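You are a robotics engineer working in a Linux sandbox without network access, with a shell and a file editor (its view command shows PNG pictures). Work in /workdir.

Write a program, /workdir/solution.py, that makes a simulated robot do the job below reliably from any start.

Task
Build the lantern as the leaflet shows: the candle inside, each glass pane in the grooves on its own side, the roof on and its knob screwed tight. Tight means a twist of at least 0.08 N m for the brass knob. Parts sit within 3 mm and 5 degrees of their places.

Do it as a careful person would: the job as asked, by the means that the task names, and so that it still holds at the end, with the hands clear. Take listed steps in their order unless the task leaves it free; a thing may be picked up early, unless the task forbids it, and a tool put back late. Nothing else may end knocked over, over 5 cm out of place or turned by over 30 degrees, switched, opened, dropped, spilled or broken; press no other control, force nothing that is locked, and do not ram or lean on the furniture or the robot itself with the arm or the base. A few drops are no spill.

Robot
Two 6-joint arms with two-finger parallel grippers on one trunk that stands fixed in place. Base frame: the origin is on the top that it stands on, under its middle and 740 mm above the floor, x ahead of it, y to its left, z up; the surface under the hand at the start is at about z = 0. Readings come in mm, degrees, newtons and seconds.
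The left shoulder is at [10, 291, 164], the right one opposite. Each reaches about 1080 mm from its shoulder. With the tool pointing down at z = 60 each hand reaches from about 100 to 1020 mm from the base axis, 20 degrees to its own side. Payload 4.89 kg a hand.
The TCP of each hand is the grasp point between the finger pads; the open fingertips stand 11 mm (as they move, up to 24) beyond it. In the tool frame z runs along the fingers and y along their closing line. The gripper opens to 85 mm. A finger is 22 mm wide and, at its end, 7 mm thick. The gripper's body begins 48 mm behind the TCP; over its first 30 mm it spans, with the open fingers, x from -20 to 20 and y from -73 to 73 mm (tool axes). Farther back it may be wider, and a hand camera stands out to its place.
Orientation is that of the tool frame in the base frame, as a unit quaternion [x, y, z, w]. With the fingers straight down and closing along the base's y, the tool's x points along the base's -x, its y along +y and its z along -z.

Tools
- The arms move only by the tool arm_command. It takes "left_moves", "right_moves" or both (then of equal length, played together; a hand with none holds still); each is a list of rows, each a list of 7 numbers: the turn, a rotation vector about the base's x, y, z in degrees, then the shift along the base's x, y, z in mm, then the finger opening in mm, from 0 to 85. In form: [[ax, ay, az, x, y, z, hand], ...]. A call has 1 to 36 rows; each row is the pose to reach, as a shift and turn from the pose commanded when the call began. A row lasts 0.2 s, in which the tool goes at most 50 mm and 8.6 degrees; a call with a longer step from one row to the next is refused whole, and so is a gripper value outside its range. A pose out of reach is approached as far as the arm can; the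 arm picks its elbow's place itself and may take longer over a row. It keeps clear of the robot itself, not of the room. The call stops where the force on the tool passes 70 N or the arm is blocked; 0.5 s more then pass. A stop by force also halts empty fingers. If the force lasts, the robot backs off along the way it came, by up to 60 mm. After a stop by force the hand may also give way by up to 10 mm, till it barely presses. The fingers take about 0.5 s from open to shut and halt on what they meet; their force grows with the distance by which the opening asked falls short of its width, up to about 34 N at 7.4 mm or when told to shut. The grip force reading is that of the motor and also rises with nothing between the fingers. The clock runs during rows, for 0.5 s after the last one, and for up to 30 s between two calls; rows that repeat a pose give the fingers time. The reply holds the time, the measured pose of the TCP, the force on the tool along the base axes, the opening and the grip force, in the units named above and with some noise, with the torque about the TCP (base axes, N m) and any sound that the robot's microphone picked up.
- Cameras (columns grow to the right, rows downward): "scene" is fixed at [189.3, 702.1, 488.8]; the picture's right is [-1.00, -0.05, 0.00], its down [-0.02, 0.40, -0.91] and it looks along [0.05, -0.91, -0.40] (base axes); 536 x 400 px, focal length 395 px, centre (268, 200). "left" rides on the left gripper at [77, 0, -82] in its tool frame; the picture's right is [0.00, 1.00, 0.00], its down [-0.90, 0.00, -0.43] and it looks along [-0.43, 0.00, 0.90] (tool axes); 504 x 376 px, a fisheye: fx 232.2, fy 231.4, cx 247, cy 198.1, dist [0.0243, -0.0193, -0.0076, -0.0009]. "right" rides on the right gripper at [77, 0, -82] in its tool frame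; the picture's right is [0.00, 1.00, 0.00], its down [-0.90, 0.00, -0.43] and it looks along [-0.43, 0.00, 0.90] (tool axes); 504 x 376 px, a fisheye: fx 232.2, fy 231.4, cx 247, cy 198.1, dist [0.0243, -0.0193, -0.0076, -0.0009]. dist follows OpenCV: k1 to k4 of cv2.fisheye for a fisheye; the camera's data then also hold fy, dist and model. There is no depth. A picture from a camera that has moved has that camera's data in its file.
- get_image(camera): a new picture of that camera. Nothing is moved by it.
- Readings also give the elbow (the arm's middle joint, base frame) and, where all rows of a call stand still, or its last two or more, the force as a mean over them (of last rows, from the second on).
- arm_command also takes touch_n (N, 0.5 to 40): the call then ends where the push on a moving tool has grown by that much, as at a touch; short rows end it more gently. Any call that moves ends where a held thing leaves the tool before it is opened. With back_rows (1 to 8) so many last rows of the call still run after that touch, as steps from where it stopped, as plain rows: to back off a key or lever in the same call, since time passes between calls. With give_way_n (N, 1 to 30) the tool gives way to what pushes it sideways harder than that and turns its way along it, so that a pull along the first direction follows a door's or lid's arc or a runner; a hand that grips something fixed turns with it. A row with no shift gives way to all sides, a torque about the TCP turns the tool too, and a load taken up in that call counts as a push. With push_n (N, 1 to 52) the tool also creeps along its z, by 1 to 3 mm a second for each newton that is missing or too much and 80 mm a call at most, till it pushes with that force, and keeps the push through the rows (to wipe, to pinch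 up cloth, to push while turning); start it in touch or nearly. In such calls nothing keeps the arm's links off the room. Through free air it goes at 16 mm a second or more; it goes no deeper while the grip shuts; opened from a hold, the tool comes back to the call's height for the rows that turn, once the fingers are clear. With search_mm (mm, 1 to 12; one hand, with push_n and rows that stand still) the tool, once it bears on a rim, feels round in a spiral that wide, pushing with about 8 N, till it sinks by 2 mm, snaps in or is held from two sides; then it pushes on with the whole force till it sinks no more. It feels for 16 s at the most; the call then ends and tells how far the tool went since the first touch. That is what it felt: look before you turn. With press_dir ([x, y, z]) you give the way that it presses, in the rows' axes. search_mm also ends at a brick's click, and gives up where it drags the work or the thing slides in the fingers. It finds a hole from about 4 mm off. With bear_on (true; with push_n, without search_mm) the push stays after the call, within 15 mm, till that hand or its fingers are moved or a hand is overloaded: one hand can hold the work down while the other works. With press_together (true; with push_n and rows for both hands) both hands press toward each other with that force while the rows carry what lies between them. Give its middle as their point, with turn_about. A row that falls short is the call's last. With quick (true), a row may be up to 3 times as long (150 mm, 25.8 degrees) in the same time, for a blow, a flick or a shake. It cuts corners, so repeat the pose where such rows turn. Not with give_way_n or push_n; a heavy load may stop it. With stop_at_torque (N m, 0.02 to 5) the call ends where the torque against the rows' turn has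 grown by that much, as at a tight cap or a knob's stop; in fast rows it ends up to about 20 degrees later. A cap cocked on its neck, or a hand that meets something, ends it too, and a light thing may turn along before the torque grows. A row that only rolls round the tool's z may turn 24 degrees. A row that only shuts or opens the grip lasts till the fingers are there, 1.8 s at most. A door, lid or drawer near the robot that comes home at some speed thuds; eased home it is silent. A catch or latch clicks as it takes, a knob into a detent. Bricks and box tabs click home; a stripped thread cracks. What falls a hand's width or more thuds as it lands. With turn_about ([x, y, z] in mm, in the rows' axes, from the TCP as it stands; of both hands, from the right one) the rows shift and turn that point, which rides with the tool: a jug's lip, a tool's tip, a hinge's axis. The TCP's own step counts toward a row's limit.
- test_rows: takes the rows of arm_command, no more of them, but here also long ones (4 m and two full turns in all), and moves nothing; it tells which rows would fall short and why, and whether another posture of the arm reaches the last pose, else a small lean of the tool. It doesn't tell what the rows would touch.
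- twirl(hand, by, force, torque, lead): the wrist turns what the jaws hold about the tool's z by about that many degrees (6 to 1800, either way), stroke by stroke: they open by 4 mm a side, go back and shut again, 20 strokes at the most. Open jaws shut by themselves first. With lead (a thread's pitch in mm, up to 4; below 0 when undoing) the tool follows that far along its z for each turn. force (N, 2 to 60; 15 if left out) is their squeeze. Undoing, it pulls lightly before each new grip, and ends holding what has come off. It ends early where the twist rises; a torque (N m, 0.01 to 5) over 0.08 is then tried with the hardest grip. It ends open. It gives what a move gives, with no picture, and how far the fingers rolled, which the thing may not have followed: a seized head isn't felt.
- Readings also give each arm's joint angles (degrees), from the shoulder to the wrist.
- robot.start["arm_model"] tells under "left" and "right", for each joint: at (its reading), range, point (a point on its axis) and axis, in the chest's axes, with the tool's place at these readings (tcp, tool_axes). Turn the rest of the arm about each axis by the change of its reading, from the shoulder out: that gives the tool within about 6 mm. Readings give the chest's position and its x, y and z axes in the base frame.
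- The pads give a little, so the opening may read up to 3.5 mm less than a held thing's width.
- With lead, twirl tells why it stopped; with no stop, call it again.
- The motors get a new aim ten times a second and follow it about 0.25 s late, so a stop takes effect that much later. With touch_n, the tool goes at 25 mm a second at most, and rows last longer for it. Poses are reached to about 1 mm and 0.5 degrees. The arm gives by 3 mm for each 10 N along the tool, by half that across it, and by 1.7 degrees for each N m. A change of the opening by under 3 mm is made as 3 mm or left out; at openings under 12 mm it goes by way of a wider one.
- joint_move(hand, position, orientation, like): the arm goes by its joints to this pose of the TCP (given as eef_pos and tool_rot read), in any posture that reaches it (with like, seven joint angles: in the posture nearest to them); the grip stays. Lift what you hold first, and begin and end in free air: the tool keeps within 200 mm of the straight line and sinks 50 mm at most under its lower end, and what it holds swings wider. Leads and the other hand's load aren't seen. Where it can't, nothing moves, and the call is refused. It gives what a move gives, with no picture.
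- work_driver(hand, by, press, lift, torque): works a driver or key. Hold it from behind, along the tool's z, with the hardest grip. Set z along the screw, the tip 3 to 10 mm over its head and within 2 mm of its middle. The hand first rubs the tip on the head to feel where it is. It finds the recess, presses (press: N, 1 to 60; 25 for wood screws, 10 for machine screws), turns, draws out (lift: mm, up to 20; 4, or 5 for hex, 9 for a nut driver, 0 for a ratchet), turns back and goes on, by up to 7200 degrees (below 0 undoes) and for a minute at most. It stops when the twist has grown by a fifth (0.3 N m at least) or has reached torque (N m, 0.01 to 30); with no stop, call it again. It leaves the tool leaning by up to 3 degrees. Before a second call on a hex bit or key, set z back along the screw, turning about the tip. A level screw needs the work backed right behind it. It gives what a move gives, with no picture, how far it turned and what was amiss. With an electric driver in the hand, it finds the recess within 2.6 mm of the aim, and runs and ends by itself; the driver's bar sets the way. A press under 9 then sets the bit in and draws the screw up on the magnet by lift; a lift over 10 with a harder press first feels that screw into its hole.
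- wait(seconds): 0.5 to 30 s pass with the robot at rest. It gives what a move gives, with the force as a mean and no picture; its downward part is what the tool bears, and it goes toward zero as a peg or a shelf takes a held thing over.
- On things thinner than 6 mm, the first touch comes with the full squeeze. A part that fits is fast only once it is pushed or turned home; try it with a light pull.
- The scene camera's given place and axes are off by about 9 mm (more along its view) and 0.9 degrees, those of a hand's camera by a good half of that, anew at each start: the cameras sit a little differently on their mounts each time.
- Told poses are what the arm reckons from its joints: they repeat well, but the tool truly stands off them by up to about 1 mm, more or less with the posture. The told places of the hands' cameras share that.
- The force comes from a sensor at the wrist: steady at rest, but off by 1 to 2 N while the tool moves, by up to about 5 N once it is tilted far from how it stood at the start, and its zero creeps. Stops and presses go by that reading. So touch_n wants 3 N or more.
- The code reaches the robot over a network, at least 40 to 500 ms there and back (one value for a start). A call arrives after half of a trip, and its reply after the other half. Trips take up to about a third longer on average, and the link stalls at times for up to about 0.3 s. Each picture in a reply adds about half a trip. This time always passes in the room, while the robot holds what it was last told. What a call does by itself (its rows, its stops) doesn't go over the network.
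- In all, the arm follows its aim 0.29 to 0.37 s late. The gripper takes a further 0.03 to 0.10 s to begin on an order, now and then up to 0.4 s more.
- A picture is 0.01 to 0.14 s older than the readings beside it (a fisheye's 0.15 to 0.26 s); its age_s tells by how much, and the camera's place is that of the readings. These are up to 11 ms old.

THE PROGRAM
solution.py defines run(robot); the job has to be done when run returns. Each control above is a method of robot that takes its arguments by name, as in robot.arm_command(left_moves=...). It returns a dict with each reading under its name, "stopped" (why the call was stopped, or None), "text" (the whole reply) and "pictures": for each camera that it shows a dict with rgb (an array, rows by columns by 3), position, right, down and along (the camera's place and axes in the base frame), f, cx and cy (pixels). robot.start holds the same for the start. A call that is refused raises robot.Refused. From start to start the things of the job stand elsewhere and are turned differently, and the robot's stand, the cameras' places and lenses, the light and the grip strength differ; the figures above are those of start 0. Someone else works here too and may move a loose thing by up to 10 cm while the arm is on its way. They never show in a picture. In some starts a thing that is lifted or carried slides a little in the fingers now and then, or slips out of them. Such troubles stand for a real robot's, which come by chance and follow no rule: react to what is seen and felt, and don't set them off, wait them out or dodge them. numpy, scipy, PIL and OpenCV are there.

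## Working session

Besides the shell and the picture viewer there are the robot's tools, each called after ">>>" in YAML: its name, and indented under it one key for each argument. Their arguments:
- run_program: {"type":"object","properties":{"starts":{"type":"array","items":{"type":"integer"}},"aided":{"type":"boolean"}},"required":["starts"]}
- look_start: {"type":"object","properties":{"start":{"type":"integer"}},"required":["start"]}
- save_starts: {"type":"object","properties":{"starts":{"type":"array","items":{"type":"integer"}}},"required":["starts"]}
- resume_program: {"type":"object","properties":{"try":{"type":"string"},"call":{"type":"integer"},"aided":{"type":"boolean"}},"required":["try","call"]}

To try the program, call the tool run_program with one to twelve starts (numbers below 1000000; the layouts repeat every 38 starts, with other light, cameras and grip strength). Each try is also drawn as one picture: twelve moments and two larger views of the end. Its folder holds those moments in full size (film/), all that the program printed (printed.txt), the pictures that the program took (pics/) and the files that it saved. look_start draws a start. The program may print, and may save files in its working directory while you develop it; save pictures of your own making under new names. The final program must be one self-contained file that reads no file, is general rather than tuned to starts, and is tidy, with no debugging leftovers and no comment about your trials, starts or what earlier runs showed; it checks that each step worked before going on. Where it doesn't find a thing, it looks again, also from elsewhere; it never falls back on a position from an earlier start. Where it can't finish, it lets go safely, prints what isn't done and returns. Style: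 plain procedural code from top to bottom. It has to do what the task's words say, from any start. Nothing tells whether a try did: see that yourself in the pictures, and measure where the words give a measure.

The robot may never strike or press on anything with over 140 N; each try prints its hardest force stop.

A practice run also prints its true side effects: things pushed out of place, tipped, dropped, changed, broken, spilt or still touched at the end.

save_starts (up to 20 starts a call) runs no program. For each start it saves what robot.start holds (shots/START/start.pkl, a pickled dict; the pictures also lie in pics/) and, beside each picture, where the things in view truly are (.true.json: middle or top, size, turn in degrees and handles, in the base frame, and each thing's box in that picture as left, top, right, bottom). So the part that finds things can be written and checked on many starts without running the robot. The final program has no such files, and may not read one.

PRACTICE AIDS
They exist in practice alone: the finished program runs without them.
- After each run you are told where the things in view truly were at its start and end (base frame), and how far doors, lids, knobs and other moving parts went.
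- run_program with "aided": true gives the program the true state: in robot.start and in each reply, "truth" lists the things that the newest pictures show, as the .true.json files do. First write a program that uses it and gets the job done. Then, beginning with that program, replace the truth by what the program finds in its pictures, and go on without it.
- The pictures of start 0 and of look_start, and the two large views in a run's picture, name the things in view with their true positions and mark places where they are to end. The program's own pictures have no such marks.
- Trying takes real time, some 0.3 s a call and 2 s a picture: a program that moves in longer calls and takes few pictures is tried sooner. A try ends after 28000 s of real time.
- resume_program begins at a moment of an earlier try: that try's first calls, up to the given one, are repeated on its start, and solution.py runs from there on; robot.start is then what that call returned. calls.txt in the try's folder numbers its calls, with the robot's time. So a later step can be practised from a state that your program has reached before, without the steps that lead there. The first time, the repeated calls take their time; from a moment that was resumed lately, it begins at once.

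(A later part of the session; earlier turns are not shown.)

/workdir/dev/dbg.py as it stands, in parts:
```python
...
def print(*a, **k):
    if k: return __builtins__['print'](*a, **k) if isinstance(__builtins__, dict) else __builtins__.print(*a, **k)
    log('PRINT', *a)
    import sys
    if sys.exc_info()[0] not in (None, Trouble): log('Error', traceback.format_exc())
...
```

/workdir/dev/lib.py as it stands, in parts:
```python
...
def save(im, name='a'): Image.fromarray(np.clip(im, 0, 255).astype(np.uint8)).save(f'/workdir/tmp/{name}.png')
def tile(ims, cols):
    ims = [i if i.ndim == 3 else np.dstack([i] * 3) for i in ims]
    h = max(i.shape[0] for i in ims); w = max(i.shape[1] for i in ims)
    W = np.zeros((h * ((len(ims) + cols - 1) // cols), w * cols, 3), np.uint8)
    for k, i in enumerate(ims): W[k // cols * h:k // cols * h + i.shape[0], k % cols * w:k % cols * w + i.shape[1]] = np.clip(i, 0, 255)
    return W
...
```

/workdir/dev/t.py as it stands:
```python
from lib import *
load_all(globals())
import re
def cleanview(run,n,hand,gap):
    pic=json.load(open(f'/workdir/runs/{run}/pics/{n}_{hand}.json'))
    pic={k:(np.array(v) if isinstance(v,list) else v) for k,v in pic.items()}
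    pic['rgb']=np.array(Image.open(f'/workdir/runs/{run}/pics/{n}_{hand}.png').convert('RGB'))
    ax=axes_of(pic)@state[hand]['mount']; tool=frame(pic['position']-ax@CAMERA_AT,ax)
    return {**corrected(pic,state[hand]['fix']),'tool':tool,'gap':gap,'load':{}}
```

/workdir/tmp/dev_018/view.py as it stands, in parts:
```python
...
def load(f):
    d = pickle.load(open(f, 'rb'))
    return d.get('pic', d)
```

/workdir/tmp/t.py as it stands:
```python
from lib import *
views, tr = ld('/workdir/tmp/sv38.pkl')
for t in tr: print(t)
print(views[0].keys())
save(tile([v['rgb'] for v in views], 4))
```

```bash
cd /workdir/runs/069_start316; ls pics | grep png | tr '\n' ' ' | cut -c1000-; tail -n +470 calls.txt | awk '{printf "%s %s %s | ", $1,$2,substr($4,1,3)}' | cut -c1-3000
```

```text
t.png 232_left.png 242_left.png 246_left.png 250_left.png 257_left.png 264_left.png 268_left.png 284_left.png 290_left.png 294_left.png 302_left.png 308_left.png 312_left.png 328_left.png 332_left.png 336_left.png 342_left.png 349_left.png 353_left.png 372_left.png 379_right.png 383_right.png 389_right.png 395_right.png 399_right.png 406_right.png 410_right.png 424_right.png 428_right.png 432_right.png 438_right.png 445_right.png 449_right.png 467_right.png 471_right.png 475_right.png 481_right.png 487_right.png 491_right.png 505_right.png 509_right.png 513_right.png 520_right.png 528_right.png 532_right.png 536_right.png 540_right.png 546_left.png 551_left.png 555_left.png 559_left.png 565_right.png 569_right.png 573_right.png 578_right.png 583_right.png 588_right.png 592_right.png 596_right.png 602_right.png 606_right.png 610_right.png 614_right.png 620_left.png 624_left.png 628_left.png 632_left.png 639_right.png 643_right.png 647_right.png 651_right.png 656_right.png 662_right.png 666_right.png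 670_right.png 675_right.png 679_right.png 683_right.png 687_right.png 693_left.png 698_left.png 702_left.png 706_left.png 712_right.png 716_right.png 720_right.png 724_right.png 729_right.png 733_right.png 737_right.png 741_right.png 751_right.png 755_right.png 759_right.png 764_right.png 770_left.png 774_left.png 778_left.png 782_left.png 788_right.png 792_right.png 796_right.png 801_right.png 806_right.png 811_right.png 817_left.png 821_left.png 829_left.png 833_left.png 838_left.png 842_left.png 848_right.png 852_right.png 856_right.png 860_right.png 864_right.png 868_right.png 872_right.png 876_right.png 882_right.png 887_right.png 891_right.png 895_right.png 903_right.png 907_right.png 911_right.png 915_right.png 921_left.png 925_left.png 930_left.png 934_left.png 938_left.png 942_left.png 946_left.png 950_left.png 957_left.png 961_left.png 965_left.png 969_left.png 975_right.png 980_right.png 987_left.png 991_left.png 995_left.png 999_left.png 
470 810.6 get | 471 813.1 arm | 472 815.1 arm | 473 816.8 wai | 474 818.3 arm | 475 819.5 arm | 476 821.9 arm | 477 823.0 wai | 478 823.2 get | 479 824.5 arm | 480 827.2 arm | 481 828.4 wai | 482 828.6 get | 483 829.8 arm | 484 831.8 arm | 485 833.0 wai | 486 833.1 get | 487 834.4 arm | 488 837.0 arm | 489 838.1 wai | 490 838.3 get | 491 839.5 arm | 492 842.9 arm | 493 844.1 arm | 494 847.3 arm | 495 848.4 wai | 496 848.6 get | 497 849.8 arm | 498 852.6 arm | 499 853.8 wai | 500 853.9 get | 501 855.1 arm | 502 857.1 arm | 503 858.3 wai | 504 858.4 get | 505 859.7 arm | 506 862.3 arm | 507 863.4 wai | 508 863.6 get | 509 873.0 arm | 510 876.4 arm | 511 877.5 arm | 512 880.9 arm | 513 882.1 wai | 514 882.3 get | 515 883.6 arm | 516 886.4 arm | 517 887.5 wai | 518 887.7 get | 519 889.0 arm | 520 891.8 arm | 521 892.9 wai | 522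 893.1 get | 523 896.5 arm | 524 902.6 arm | 525 903.8 wai | 526 904.0 get | 527 905.6 arm | 528 913.6 arm | 529 915.0 arm | 530 916.2 wai | 531 916.3 get | 532 918.5 arm | 533 926.6 arm | 534 928.4 arm | 535 929.5 wai | 536 929.7 get | 537 936.3 arm | 538 942.1 arm | 539 943.2 wai | 540 943.4 get | 541 944.7 arm | 542 947.1 arm | 543 948.2 wai | 544 948.4 get | 545 950.1 wai | 546 952.1 arm | 547 954.3 arm | 548 955.5 wai | 549 955.6 get | 550 956.9 arm | 551 959.7 arm | 552 960.8 wai | 553 961.0 get | 554 962.2 arm | 555 964.2 arm | 556 965.3 wai | 557 965.5 get | 558 966.7 arm | 559 969.3 arm | 560 970.5 wai | 561 970.6 get | 562 971.8 arm | 563 975.0 arm | 564 976.2 arm | 565 979.4 arm | 566 980.5 wai | 567 980.7 get | 568 981.9 arm | 569 984.7 arm | 570 985.9 wai | 571 986.0 get | 572 987.2 arm | 573 989.2 arm | 574 990.4 wai | 575 990.6 get | 576 991.8 arm | 577 994.4 arm | 578 995.6 wai | 579 995.7 get | 580 1004.8 arm | 581 1008.0 arm | 582 1009.1 arm | 583 1012.5 arm | 584 1013.7 wai | 585 1013.8 get | 586 1015.1 arm | 587 1017.9 arm | 588 1019.0 wai | 589 1019.2 get | 590 1020.5 arm | 591 1024.3 arm | 592 1025.5 wai | 593 1025.6 get | 594 1029.0 arm | 595 1035.2 arm | 596 1036.3 wai | 597 1036.5 get | 598 1038.2 arm | 599 1046.2 arm | 600 1047.6 arm | 601 1048.7 wai | 602 1048.9 get | 603 1051.0 arm | 604 1059.0 arm | 605 1060.6 arm | 606 1061.7 wai | 607 1061.9 get | 608 1068.2 arm | 609 1074.4 arm | 610 1075.5 wai | 611 1075.7 get | 612 1077.0 arm | 613 1079.3 arm | 614 1080.5 wai | 615 1080.7 get | 616 1082.4 wai | 617 1084.4 arm | 618 1087.0 arm | 619 1088.1 wai | 620 1088.3 get | 621 1089.5 arm | 622 1092.3 arm | 623 1093.5 wai | 624 1093.7 get | 625 1094.9 arm | 626 1096.9 arm | 627 1098.0 wai | 628 1098.2 get | 629 1099.4 arm | 630 1102.0 arm | 631 1103.2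 wai | 632 1103.3 get | 633 1104.6 arm | 634 1108.2 arm | 635 1109.3 arm | 636 1112.7 arm | 637 1113.9 wai | 638 1114.0 get | 639 1115.3 arm | 640 1118.1 arm | 641 1119.2 wai | 642 1119.4 get | 643 1120.6 arm | 644 1122.6 arm | 645 1123.8 wai | 646 1123.9 get | 647 1125.2 arm | 648 1127.8 arm | 649 1129.0 wai | 650 1129.1 get | 651 1138.0 arm | 652 1141.7 arm |
```

View /workdir/runs/069_start316/film.png

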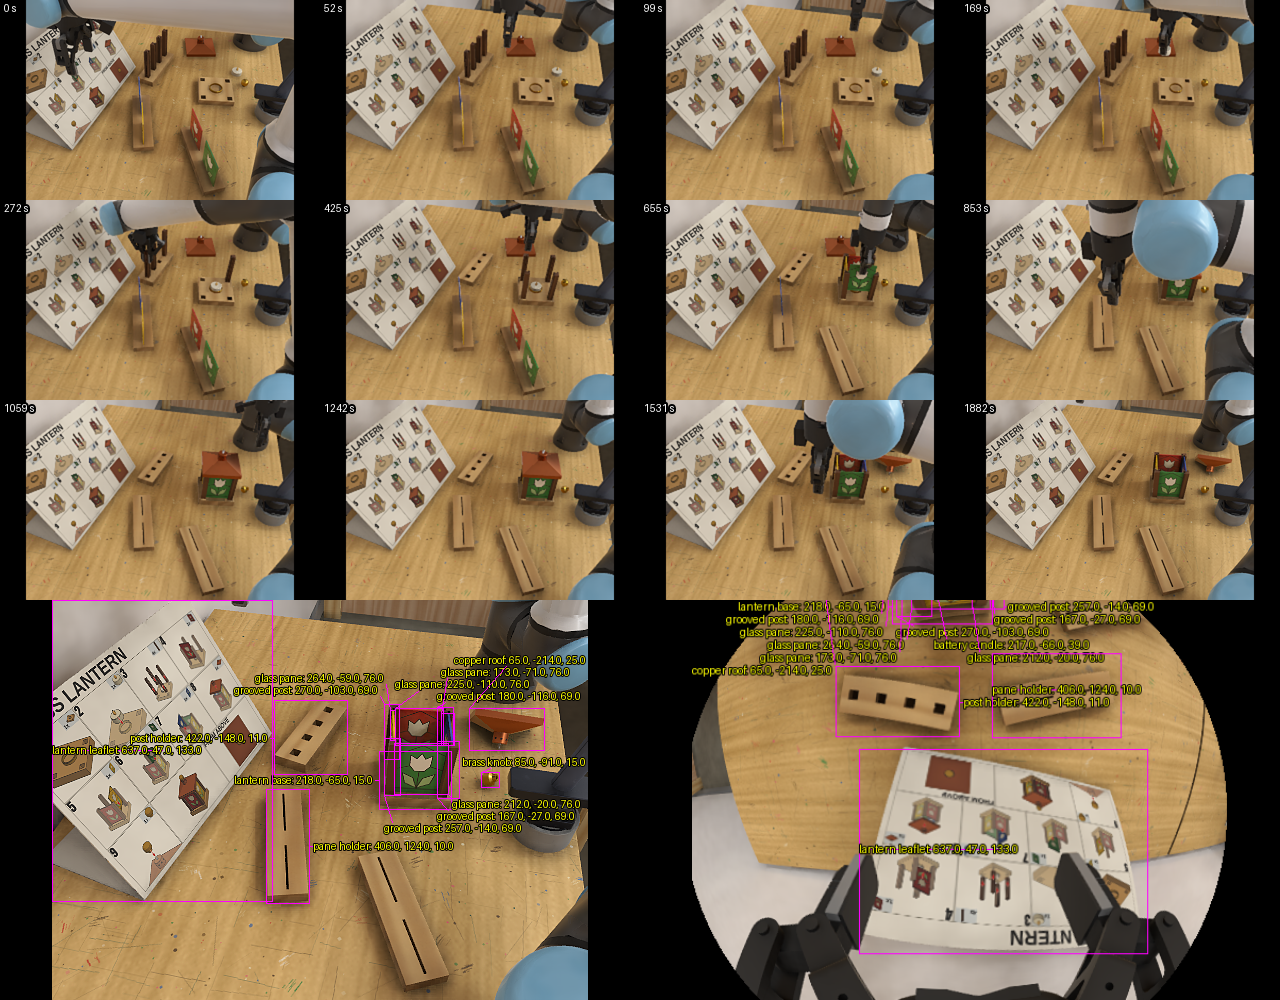

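```bash
cd /workdir/dev; export PYTHONPATH=.:$PYTHONPATH; cat > t9.py <<'E'
exec(open('t.py').read())
run='069_start316'
fs=sorted(glob.glob(f'/workdir/runs/{run}/pics/*.png'),key=lambda f:int(f.split('/')[-1].split('_')[0]))
lo,hi=int(sys.argv[1]),int(sys.argv[2]); ims=[]
for f in fs:
    n=int(f.split('/')[-1].split('_')[0])
    if lo<=n<=hi:
        j=json.load(open(f[:-4]+'.json')); im=np.array(Image.open(f).convert('RGB'))
        p=np.array(j['position'])
        if abs(p[2]-412)<3 or abs(p[2]-392)<3 or abs(p[2]-432)<3: 
            if len(sys.argv)<4: continue
        im=cv2.resize(im,None,fx=.6,fy=.6,interpolation=cv2.INTER_AREA)
        cv2.putText(im,f"{f.split('/')[-1][:5]} {np.round(p).astype(int)}",(2,12),0,0.42,(255,255,255),1); ims.append(im)
print(len(ims)); save(tile(ims,5))
E
python t9.py 400 850
```

```text
50
```

View /workdir/tmp/a.png

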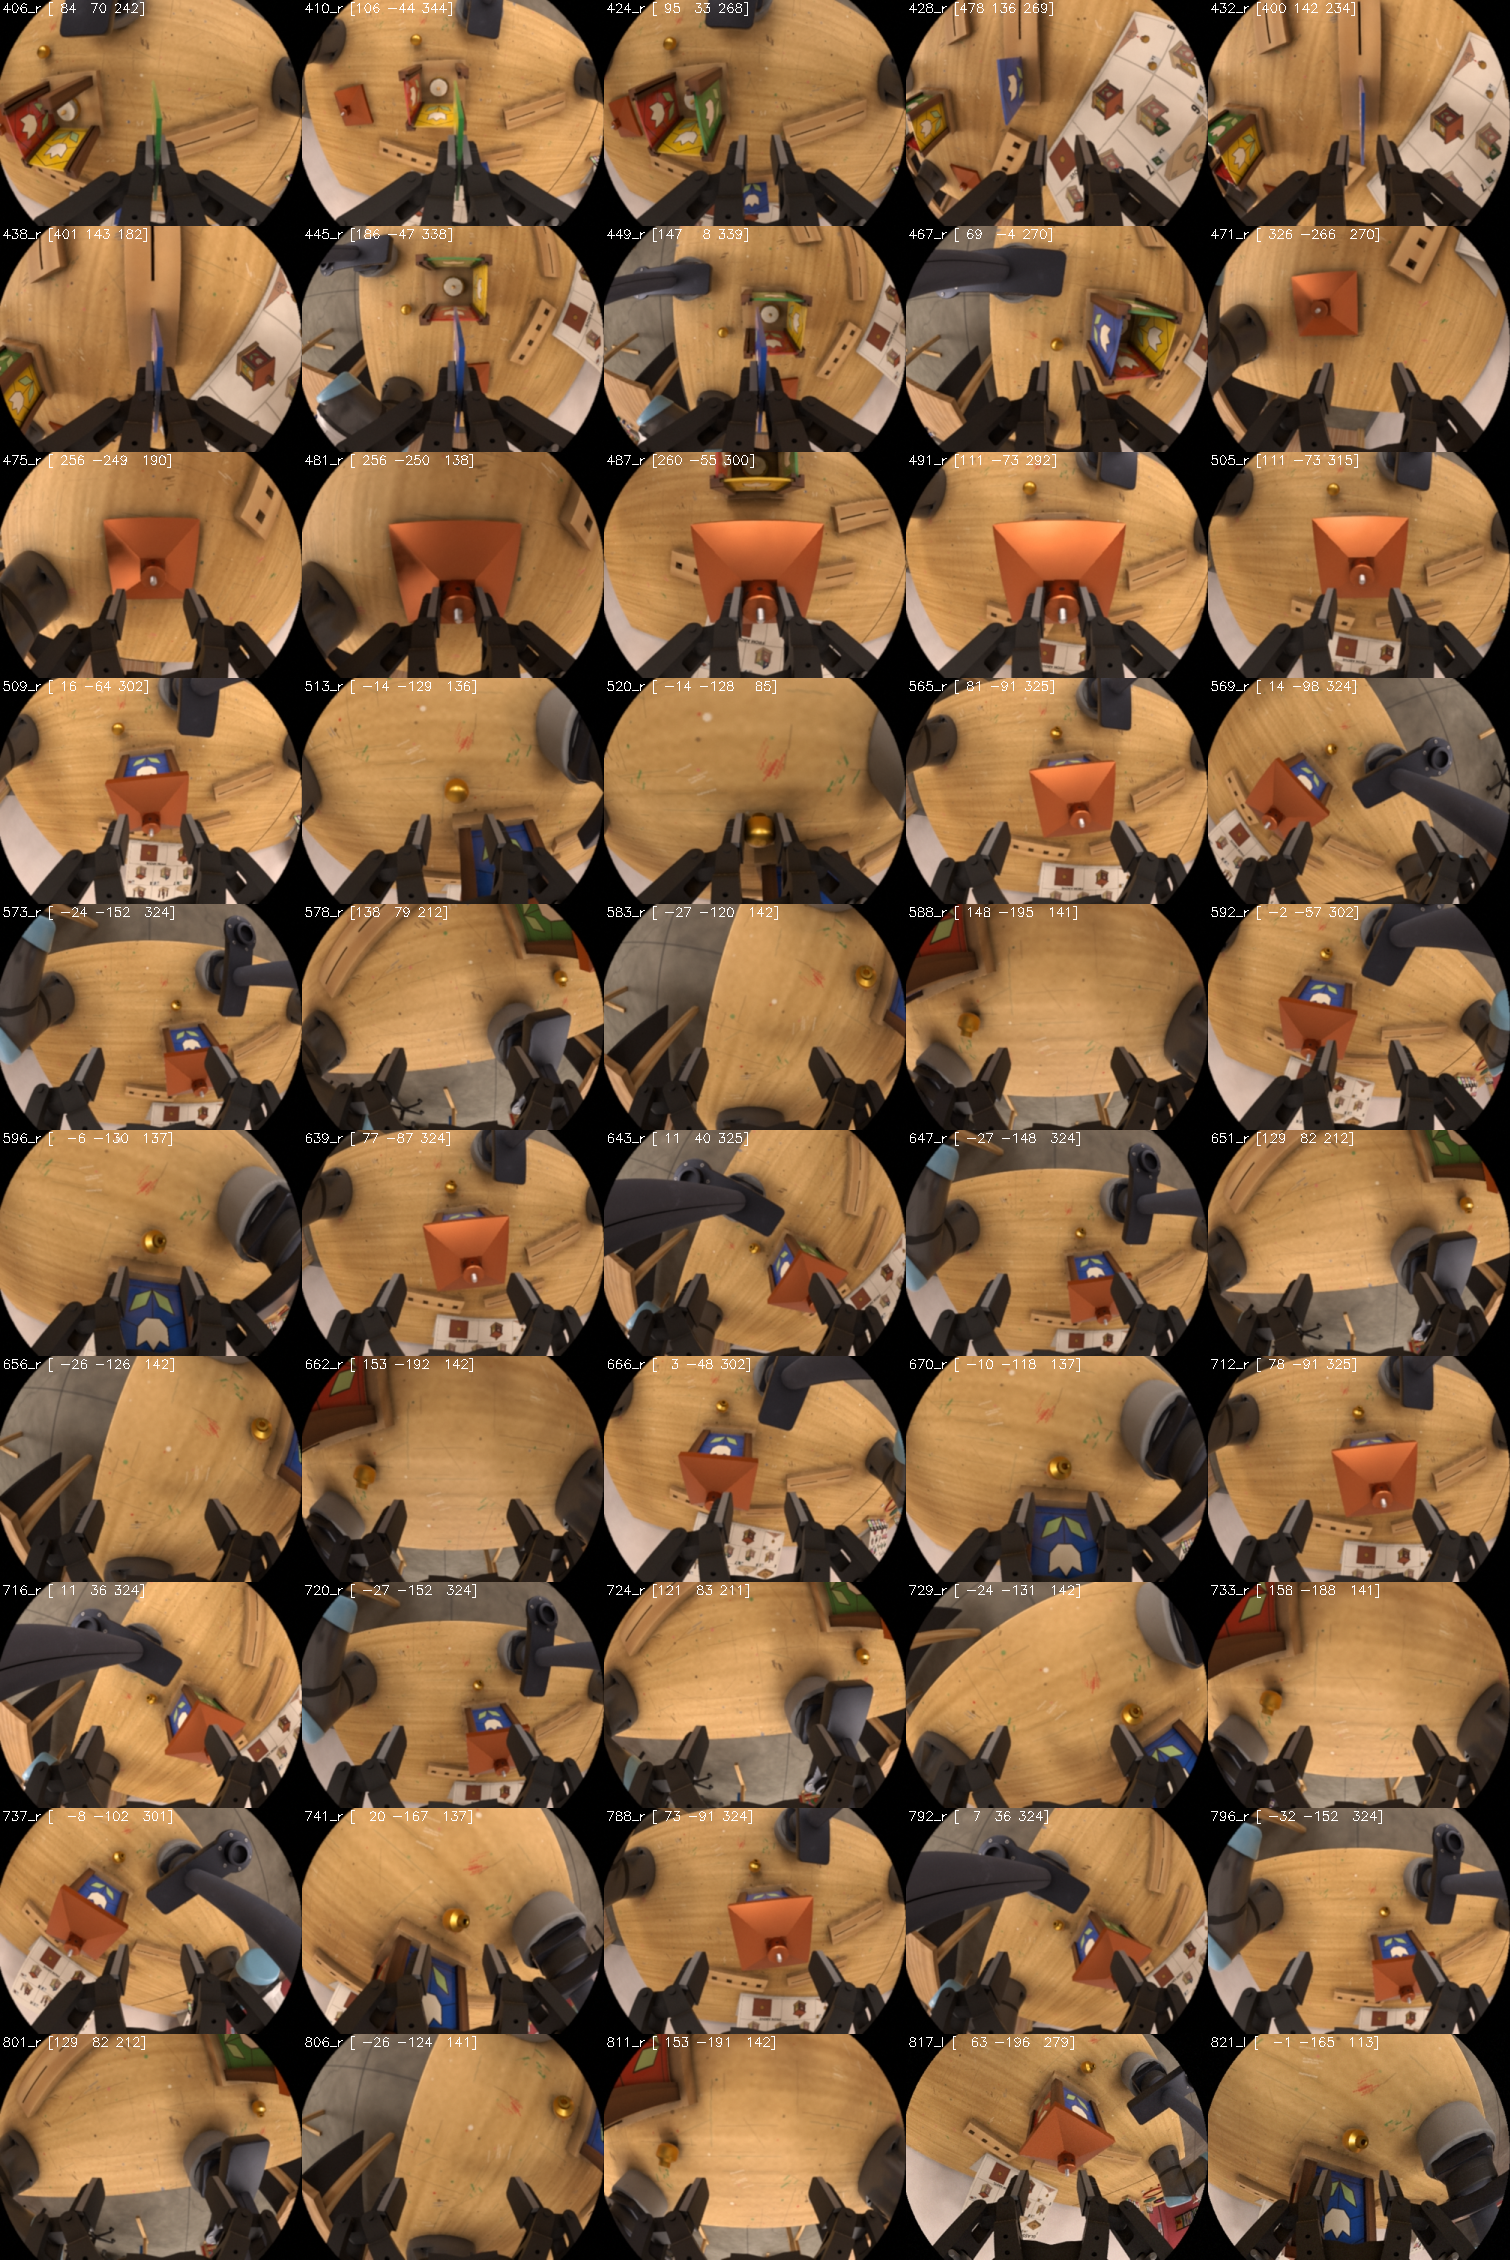

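```bash
cd /workdir/dev; export PYTHONPATH=.:$PYTHONPATH; python t9.py 811 930 all; cd ../runs/069_start316; awk '{printf "%s %s %s | ", $1,$2,substr($4,1,3)}' calls.txt | grep -oE "[0-9]+ [0-9.]+ [a-z]+" | awk '$1>=800 && $1<=900{printf "%s:%s:%s ",$1,$2,$3}'; ls film; cat pics/821_left.json | head -c 1200
```

```text
26
800:1409.4:get 801:1417.4:arm 802:1420.0:arm 803:1421.1:wai 804:1421.3:get 805:1422.5:arm 806:1425.3:arm 807:1426.5:wai 808:1426.6:get 809:1428.0:arm 810:1431.9:arm 811:1433.0:wai 812:1433.2:get 813:1436.1:arm 814:1442.3:arm 815:1443.5:wai 816:1443.6:get 817:1445.3:arm 818:1453.3:arm 819:1454.7:arm 820:1455.8:wai 821:1456.0:get 822:1458.0:arm 823:1466.0:arm 824:1467.6:arm 825:1468.8:wai 826:1468.9:get 827:1475.0:arm 828:1477.3:arm 829:1478.5:wai 830:1478.7:get 831:1480.0:arm 832:1482.3:arm 833:1483.5:wai 834:1483.7:get 835:1485.0:arm 836:1486.4:wai 837:1488.7:arm 838:1490.3:wai 839:1492.5:arm 840:1497.5:arm 841:1498.7:wai 842:1498.8:get 843:1500.0:arm 844:1502.8:arm 845:1504.0:wai 846:1504.2:get 847:1505.4:arm 848:1507.4:arm 849:1508.5:wai 850:1508.7:get 851:1509.9:arm 852:1512.5:arm 853:1513.7:wai 854:1513.8:get 855:1515.0:arm 856:1518.4:arm 857:1519.5:arm 858:1522.9:arm 859:1524.1:wai 860:1524.3:get 861:1525.5:arm 862:1528.3:arm 863:1529.5:wai 864:1529.6:get 865:1530.8:arm 866:1532.8:arm 867:1534.0:wai 868:1534.2:get 869:1535.4:arm 870:1538.0:arm 871:1539.1:wai 872:1539.3:get 873:1548.0:arm 874:1550.6:arm 875:1551.7:wai 876:1551.9:get 877:1553.1:arm 878:1555.9:arm 879:1557.1:wai 880:1557.2:get 881:1558.5:arm 882:1561.6:arm 883:1562.7:wai 884:1562.9:get 885:1568.4:arm 886:1571.0:arm 887:1572.2:wai 888:1572.3:get 889:1573.6:arm 890:1575.6:arm 891:1577.3:wai 892:1578.8:arm 893:1581.4:arm 894:1582.6:wai 895:1582.7:get 896:1584.0:arm 897:1586.8:arm 898:1588.0:wai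 899:1588.1:get 900:1589.4:arm 00_0s.png
01_52s.png
02_99s.png
03_169s.png
04_272s.png
05_425s.png
06_655s.png
07_853s.png
08_1059s.png
09_1242s.png
10_1531s.png
11_1882s.png
{"position": [-1.0, -164.8, 113.1], "right": [-0.6487, 0.761, 0.0063], "down": [0.4578, 0.3835, 0.8021], "along": [0.6079, 0.5232, -0.5972], "f": 232.2, "cx": 247.0, "cy": 198.1, "fy": 231.4, "dist": [0.0243, -0.0193, -0.0076, -0.0009], "model": "fisheye", "age_s": 0.254}
```

View /workdir/tmp/a.png

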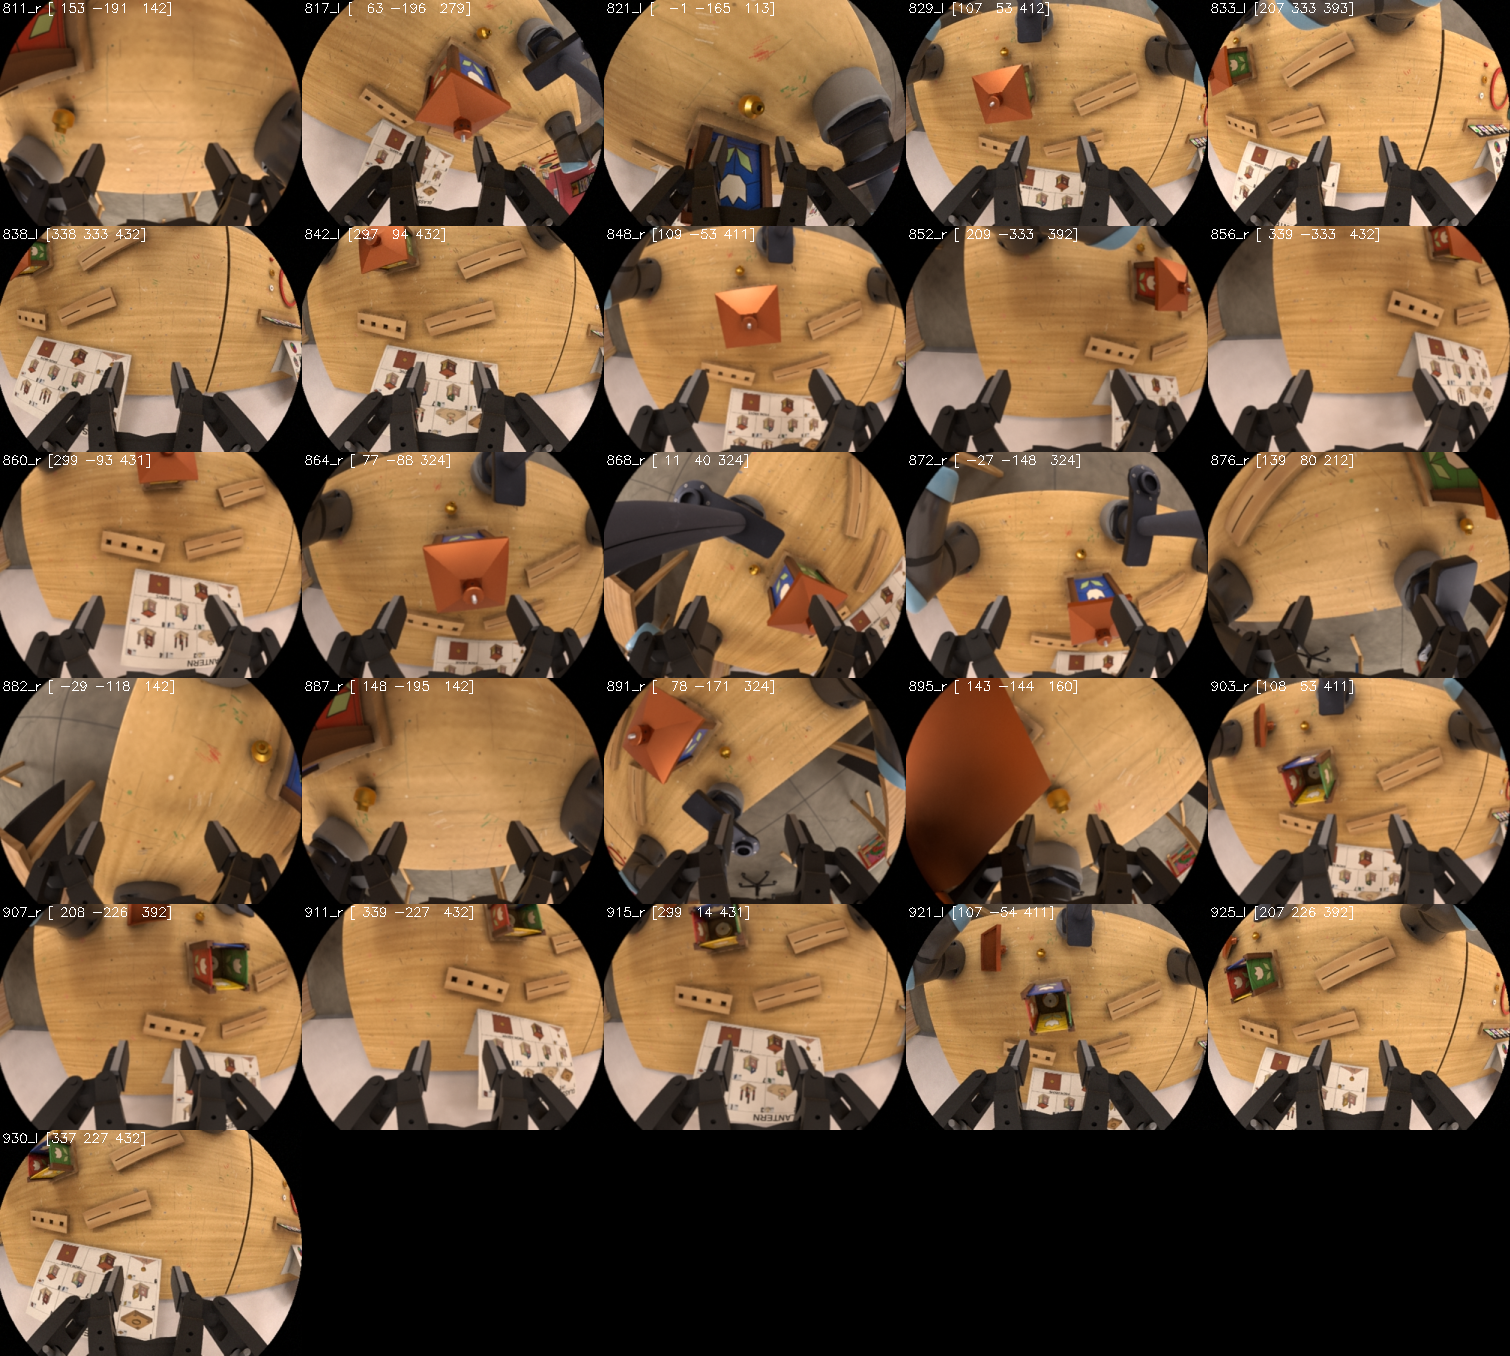

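```bash
cd /workdir/runs; cat ../dev/kn.py | head -30; cat 0[3-6]*_start*/log.txt | grep -E "  plan " | awk '{for(i=1;i<=NF;i++) if($i=="left"||$i=="right"){print int($(i-1)/2)*2}}' | sort -n | uniq -c; grep -E "  plan .* -[0-9]+\.[0-9] (left|right)" 0[4-6]*_start*/log.txt | awk '{for(i=1;i<=NF;i++) if(($i=="left"||$i=="right") && $(i-1)<-3){print}}' | cut -c1-120 | head -50; grep -n "best_grip" -B2 -A8 ../dev/dbg.py | head -40
```

```text
from lib import *
import re,os
load_all(globals())
def cases():
    C=[]
    for d in sorted(glob.glob('/workdir/runs/04[0-9]_start*')):
        for l in open(d+'/log.txt'):
            m=re.search(r'search knob \[([\d, ]+)\]',l)
            if m and m[1].count(',')>2: C.append((os.path.basename(d),eval(m[1])))
    return C
if __name__=='__main__':
  ims=[]
  for run,ns in cases():
    V=[lv(run,n) for n in ns]; t=[t for v in V for t in v['truth'] if 'knob' in t['name']][-1]
    if t['tilt']<5 and len(ims)<14:
        p=search_pose('knob',V,standing(vec(*t['centre'][:2],15)))
        for v in V[-2:]:
            c=np.array(t['centre']); h=int(232*26/np.linalg.norm(v['pose'][:3,3]-c))
            m=(colour_maps(v)[...,COLOURS.index('brass')]*255).astype(np.uint8)
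            ims.append(cv2.resize(zoom(v,c,h,8),(220,220))); ims.append(cv2.resize(zoom({**v,'rgb':np.dstack([m]*3)},c,h,8,apply(standing(c-13*UP),np.concatenate(PIECES['knob'])),(255,0,0)),(220,220)))
  save(tile(ims[:12],6))
     11 -28
     12 -16
     16 -14
     11 -12
     19 -10
      6 -8
      5 -6
      7 -4
     14 -2
     36 0
     58 2
     95 4
     10 6
    418 8
   2451 10
    278 12
040_start113/log.txt:[412]   plan roof -10.4 right lean 28
040_start114/log.txt:[400]   plan roof -6.9 left lean 0
040_start116/log.txt:[248]   plan green -14.1 right lean 15
040_start116/log.txt:[248]   plan green -14.1 right lean 15
040_start116/log.txt:[248]   plan green -14.1 right lean 15
040_start116/log.txt:[248]   plan green -14.1 right lean 15
040_start116/log.txt:[332]   plan green -9.9 right lean 28
044_start33/log.txt:[619]   plan green -14.4 right lean 28
044_start33/log.txt:[619]   plan green -14.4 right lean 28
044_start33/log.txt:[619]   plan green -14.4 right lean 28
044_start33/log.txt:[619]   plan green -14.4 right lean 28
044_start33/log.txt:[848]   plan green -13.2 right lean 28
044_start33/log.txt:[1194]   plan blue -13.3 left lean 0
047_start127/log.txt:[469]   plan knob -3.9 left lean 28
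047_start128/log.txt:[262]   plan green -10.1 right lean 15
047_start128/log.txt:[262]   plan green -10.1 right lean 15
047_start128/log.txt:[262]   plan green -10.1 right lean 15
047_start128/log.txt:[262]   plan green -10.1 right lean 15
047_start128/log.txt:[308]   plan green -8.3 right lean 15
047_start128/log.txt:[308]   plan green -8.3 right lean 15
047_start128/log.txt:[308]   plan green -8.3 right lean 15
047_start128/log.txt:[308]   plan green -8.3 right lean 15
047_start128/log.txt:[387]   plan green -4.6 right lean 28
050_start147/log.txt:[287]   plan green -16.3 right lean 28
050_start147/log.txt:[287]   plan green -16.3 right lean 28
050_start147/log.txt:[287]   plan green -16.3 right lean 28
050_start147/log.txt:[287]   plan green -16.3 right lean 28
050_start147/log.txt:[372]   plan green -11.4 right lean 28
050_start151/log.txt:[486]   plan roof -6.0 right lean 28
051_start139/log.txt:[535]   plan roof -29.5 right lean 28
051_start139/log.txt:[572]   plan roof -29.1 right lean 28
051_start139/log.txt:[609]   plan roof -29.2 right lean 28
051_start139/log.txt:[646]   plan roof -29.1 right lean 28
051_start139/log.txt:[683]   plan roof -29.0 right lean 28
051_start139/log.txt:[720]   plan roof -28.9 right lean 28
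051_start139/log.txt:[757]   plan roof -29.5 right lean 28
051_start139/log.txt:[794]   plan roof -29.4 right lean 28
051_start139/log.txt:[831]   plan roof -29.0 right lean 28
051_start139/log.txt:[868]   plan roof -28.4 right lean 28
051_start139/log.txt:[905]   plan roof -29.4 right lean 28
051_start152/log.txt:[407]   plan roof -6.3 left lean 0
051_start154/log.txt:[246]   plan green -14.6 right lean 15
051_start154/log.txt:[246]   plan green -14.6 right lean 15
051_start154/log.txt:[246]   plan green -14.6 right lean 15
051_start154/log.txt:[246]   plan green -14.6 right lean 15
051_start154/log.txt:[333]   plan green -10.6 right lean 28
052_start165/log.txt:[450]   plan knob -3.9 left lean 28
056_start185/log.txt:[253]   plan green -16.5 right lean 28
056_start185/log.txt:[253]   plan green -16.5 right lean 28
056_start185/log.txt:[253]   plan green -16.5 right lean 28
62-hook('weight_on', after=lambda r, h: log('  weight', round(r, 2)))
63-hook('shows', after=lambda r, name, pose, view: log('  shows', name, r, kind(name) == 'pane' and votes([view], apply(pose, lattice([-28, -14, 0, 14, 28], [0], [40, 70, 98]))[None], blocks(state['things'], [name]))[..., COLOURS.index(COLOUR_OF[name])].mean()))
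64:hook('best_grip', after=lambda r, name, places: name != 'red pane' and log('  plan', name, round(r[0], 1), r[1], f'lean {lean_of(r[2]):.0f}'))
65-hook('groove_evidence', after=lambda r, *a: log('  grooves', r.ravel()))
66-def after_sink(r, h, name, seat, poses):
67-    part = tool_pose(h) @ np.linalg.inv(state[h]['held']['grip']); d = (part - seat)[:3, 3] @ tool_pose(h)[:3, :3]
68-    log(f"  peck {name} off {np.round(d[:2],1)} -> above {r:.1f}", brief(h))
69-hook('sink', after=after_sink)
70-def after_ends(r, view, name, pose, about, spread):
71-    d = np.linalg.inv(about) @ r @ np.linalg.inv(pose) @ about
72-    log(f"  ends {name} v{view['id']} d{np.round(d[[0,2],3],1)} pitch {turn_of(d[:3,:3])[1]:.1f}", versus(name, r, [view]))
```

```bash
cd /workdir/dev; cat dbg.py res.py y.py; grep -l "EXAMINE knob\|examine knob" ../runs/0*/log.txt | tr '\n' ' '
```

```text
# ---- dev instrumentation (not part of the final program)
import pickle, time, traceback, copy
np.set_printoptions(suppress=True, linewidth=250, precision=2)
LOG = open('log.txt', 'a'); DBG = {'n': 0, 'calls': 0, 'truth': {}, 'quiet': 0}
def log(*a):
    print(f"[{DBG['calls']}]", *a, file=LOG); LOG.flush()
def ps(p):
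    return f"{np.round(p[:3,3],2)} y{yaw_of(p):.2f} l{np.round(np.degrees(p[:2,2]),2)}"
def brief(h):
    r = state['reply']
    return f"{h[0]} t{r['time_s']} p{r[h+'_eef_pos']} F{r[h+'_wrist_force']} T{r[h+'_ft_torque']} gap {r[h+'_finger_gap']}"
def snapshot():
    return copy.deepcopy({k: v for k, v in state.items() if k not in ('robot', 'reply', 'last_fit', 'views')})
def hook(name, before=None, after=None):
    inner = globals()[name]
    def outer(*a, **k):
        if before: before(*a, **k)
        r = inner(*a, **k)
        if after: after(r, *a, **k)
        return r
    globals()[name] = outer
class Counted:
    def __init__(self, robot): self.robot = robot; self.Refused = robot.Refused; self.start = robot.start
    def __getattr__(self, k):
        def call(**a):
            DBG['calls'] += 1
            r = getattr(self.robot, k)(**a)
            if k == 'get_image': DBG['truth'] = r.get('truth')
            if r.get('stopped') and 'touch_n' not in a or r.get('stopped') and 'as was asked' not in r['stopped']: log('STOP', k, r['stopped'][:110])
            extra = {x: y for x, y in r.items() if not x.startswith(('left', 'right', 'chest', 'time', 'truth', 'pictures', 'text', 'stopped', 'taken'))}
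            if extra: log('EXTRA', k, extra)
            return r
        return call
def after_look(v, hand):
    DBG['n'] += 1; v['id'] = DBG['n']; v['hand'] = hand; v['truth'] = DBG['truth']
    pickle.dump({**v, 'state': snapshot()}, open(f"v{DBG['n']:03d}.pkl", 'wb'))
hook('look', after=after_look)
TN = {'base': 'lantern base', 'candle': 'battery candle', 'knob': 'brass knob', 'roof': 'copper roof', 'post': 'grooved post', 'pane': 'glass pane'}
def versus(name, pose, views):
    T = [t for v in views for t in (v.get('truth') or []) if t['name'] == TN.get(kind(name))]
    if not T: return ''
    c = apply(pose, UP * {'base': 15, 'candle': 17, 'knob': 13, 'roof': 32, 'post': 65, 'pane': 54}[kind(name)])
    t = min(T[::-1], key=lambda t: np.linalg.norm(c - t['centre']))
    return f"| err {np.round(c - t['centre'], 1)} yaw {wrap(yaw_of(pose) - t['yaw'], 90) if name not in ('candle', 'knob') else 0:.1f} tilt {t['tilt']}"
def after_fit(r, views, name, pose, spread, *a, **k):
    if not DBG['quiet']:
        d = np.linalg.inv(pose) @ r[0]
        log(f"  fit {name} v{[v.get('id') for v in views]} s{spread[0]} q{r[1]} d{np.round(d[:3,3],2)} r{np.round(turn_of(d[:3,:3]),2)} {ps(r[0])}", versus(name, r[0], views))
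hook('fit_edges', after=after_fit)
def quiet(*a, **k): DBG['quiet'] += 1
def after_refine(r, name, pose, views):
    DBG['quiet'] -= 1; log(f"  found {name} score {DBG['score']:.2f} moved {gap_between(pose, r[0])[0]:.1f} q{r[1].mean():.2f} {ps(r[0])}", versus(name, r[0], views))
hook('refine', quiet, after_refine)
hook('best_match', after=lambda r, *a, **k: DBG.update(score=r[1]))
hook('calibrate', after=lambda r, v: log('cal', *r))
hook('find_all', before=lambda views: log('FIND', [v.get('id') for v in views]), after=lambda r, v: log('missing', [n for n in (*PARTS, 'leaflet') if n not in state['things']]))
def before_take(name):
    log('TAKE', name, f"cpu {time.process_time():.0f}"); pickle.dump(snapshot(), open(f"state{DBG['calls']}.pkl", 'wb'))
hook('take', before_take)
hook('put', lambda h: log('PUT', h, 'grip', ps(state[h]['held']['grip'])))
hook('weight_on', after=lambda r, h: log('  weight', round(r, 2)))
hook('shows', after=lambda r, name, pose, view: log('  shows', name, r, kind(name) == 'pane' and votes([view], apply(pose, lattice([-28, -14, 0, 14, 28], [0], [40, 70, 98]))[None], blocks(state['things'], [name]))[..., COLOURS.index(COLOUR_OF[name])].mean()))
hook('best_grip', after=lambda r, name, places: name != 'red pane' and log('  plan', name, round(r[0], 1), r[1], f'lean {lean_of(r[2]):.0f}'))
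hook('groove_evidence', after=lambda r, *a: log('  grooves', r.ravel()))
def after_sink(r, h, name, seat, poses):
    part = tool_pose(h) @ np.linalg.inv(state[h]['held']['grip']); d = (part - seat)[:3, 3] @ tool_pose(h)[:3, :3]
    log(f"  peck {name} off {np.round(d[:2],1)} -> above {r:.1f}", brief(h))
hook('sink', after=after_sink)
def after_ends(r, view, name, pose, about, spread):
    d = np.linalg.inv(about) @ r @ np.linalg.inv(pose) @ about
    log(f"  ends {name} v{view['id']} d{np.round(d[[0,2],3],1)} pitch {turn_of(d[:3,:3])[1]:.1f}", versus(name, r, [view]))
hook('fit_ends', after=after_ends)
hook('spot_fallen', after=lambda r, name, views: log('SPOT', name, np.round(r[0][:3, 3]), f'yaw {yaw_of(r[0]):.0f} score {r[1]:.2f}'))
hook('search_pose', after=lambda r, name, views, spot: log('  search', name, [v['id'] for v in views], np.round(waist_of(name, r)[:3, 3], 1), f'tilt {tilt_of(r):.1f}', versus(name, r, views)))
hook('right_way_up', before=lambda name, pose, views: name not in ('roof', 'knob') and log('  top', np.round(ends_evidence(name, pose, views) if kind(name) == 'post' else [top_evidence(name, pose, v) for v in views], 2)))
hook('pick_up', before=lambda name, pose, views: log('PICK', name, f'tilt {tilt_of(pose):.1f}'), after=lambda r, *a: log('  picked', r, brief(state['hand'])))
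hook('push_free', before=lambda name, pose: log('DRAG', name), after=lambda r, *a: log('  dragged', brief(state['hand'])))
hook('turn_over', before=lambda pose: log('TURN', f'tilt {tilt_of(pose):.1f}'), after=lambda r, *a: log('  turned', r, brief(state['hand'])))
hook('set_down', before=lambda h: log('  set down', brief(h), f"lean {lean_of(state[h]['aim']):.0f} to", ps(state[h]['held']['from'])))
def before_over(h):
    log('HAND OVER', brief(h), ps(state[h]['held']['grip'])); pickle.dump(snapshot(), open(f"state{DBG['calls']}.pkl", 'wb'))
hook('hand_over', before_over, lambda r, h: log('  handed', brief(OTHER[h])))
hook('recover', lambda name: pickle.dump({**snapshot(), 'views': state['views']}, open(f"state{DBG['calls']}.pkl", 'wb')))
def print(*a, **k):
    if k: return __builtins__['print'](*a, **k) if isinstance(__builtins__, dict) else __builtins__.print(*a, **k)
    log('PRINT', *a)
    import sys
    if sys.exc_info()[0] not in (None, Trouble): log('Error', traceback.format_exc())
def before_stock(*a):
    h = state['hand']; held = state[h]['held']
    log('STOCK', brief(h), held and held['name'])
hook('take_stock', before_stock)
def after_overview(views, hand, *a):
    if DBG['n'] > 16:
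        T = {(t['name'], tuple(t['centre'])): t for v in views for t in v['truth'] or []}
        for t in T.values():
            if 'holder' not in t['name'] and 'leaf' not in t['name'] and (t['tilt'] > 4 or t['foot_top_z'][0] < 2 and t['name'] in ('grooved post', 'glass pane')): log('  ODD', t)
hook('overview', after=after_overview)
_run = run
def run(robot):
    try: _run(Counted(robot)); log('END ok', state['reply']['time_s'], f"cpu {time.process_time():.0f}")
    except Exception: log('END crash', traceback.format_exc())
hook('sound', lambda h: log('SOUND', ps(state[h]['held']['grip'])), lambda r, h: log('  sounded', ps(state[h]['held']['grip']), brief(h)))
def restore(robot, run, n):
    s = pickle.load(open(f'/workdir/runs/{run}/v{n:03d}.pkl', 'rb'))['state'] if n < 1000 else pickle.load(open(f'/workdir/runs/{run}/state{n-1000}.pkl', 'rb'))
    state.update({'handled': set(s['doubtful']), **s}); state['robot'] = Counted(robot); order('wait', seconds=0.5); DBG['n'] = 200
def tr(h, tag, *names):
    r = state['robot'].get_image(camera=h)
    log(tag, brief(h), [(t['name'], t['centre'], t['yaw'], t['tilt']) for t in r['truth'] if any(n in t['name'] for n in names)])
def run(robot):
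    try:
        restore(robot,'067_start306',1466)
        for h in HANDS: state[h].update(aim=tool_pose(h), gap=float(reading(h,'finger_gap')), held=None)
        state['hand']='left'; state['handled'].add('knob'); state['things'].pop('knob')
        take_stock('knob',2)
        build(); withdraw(); log('END ok', state['tight'])
    except Exception: log('END crash',traceback.format_exc())
```

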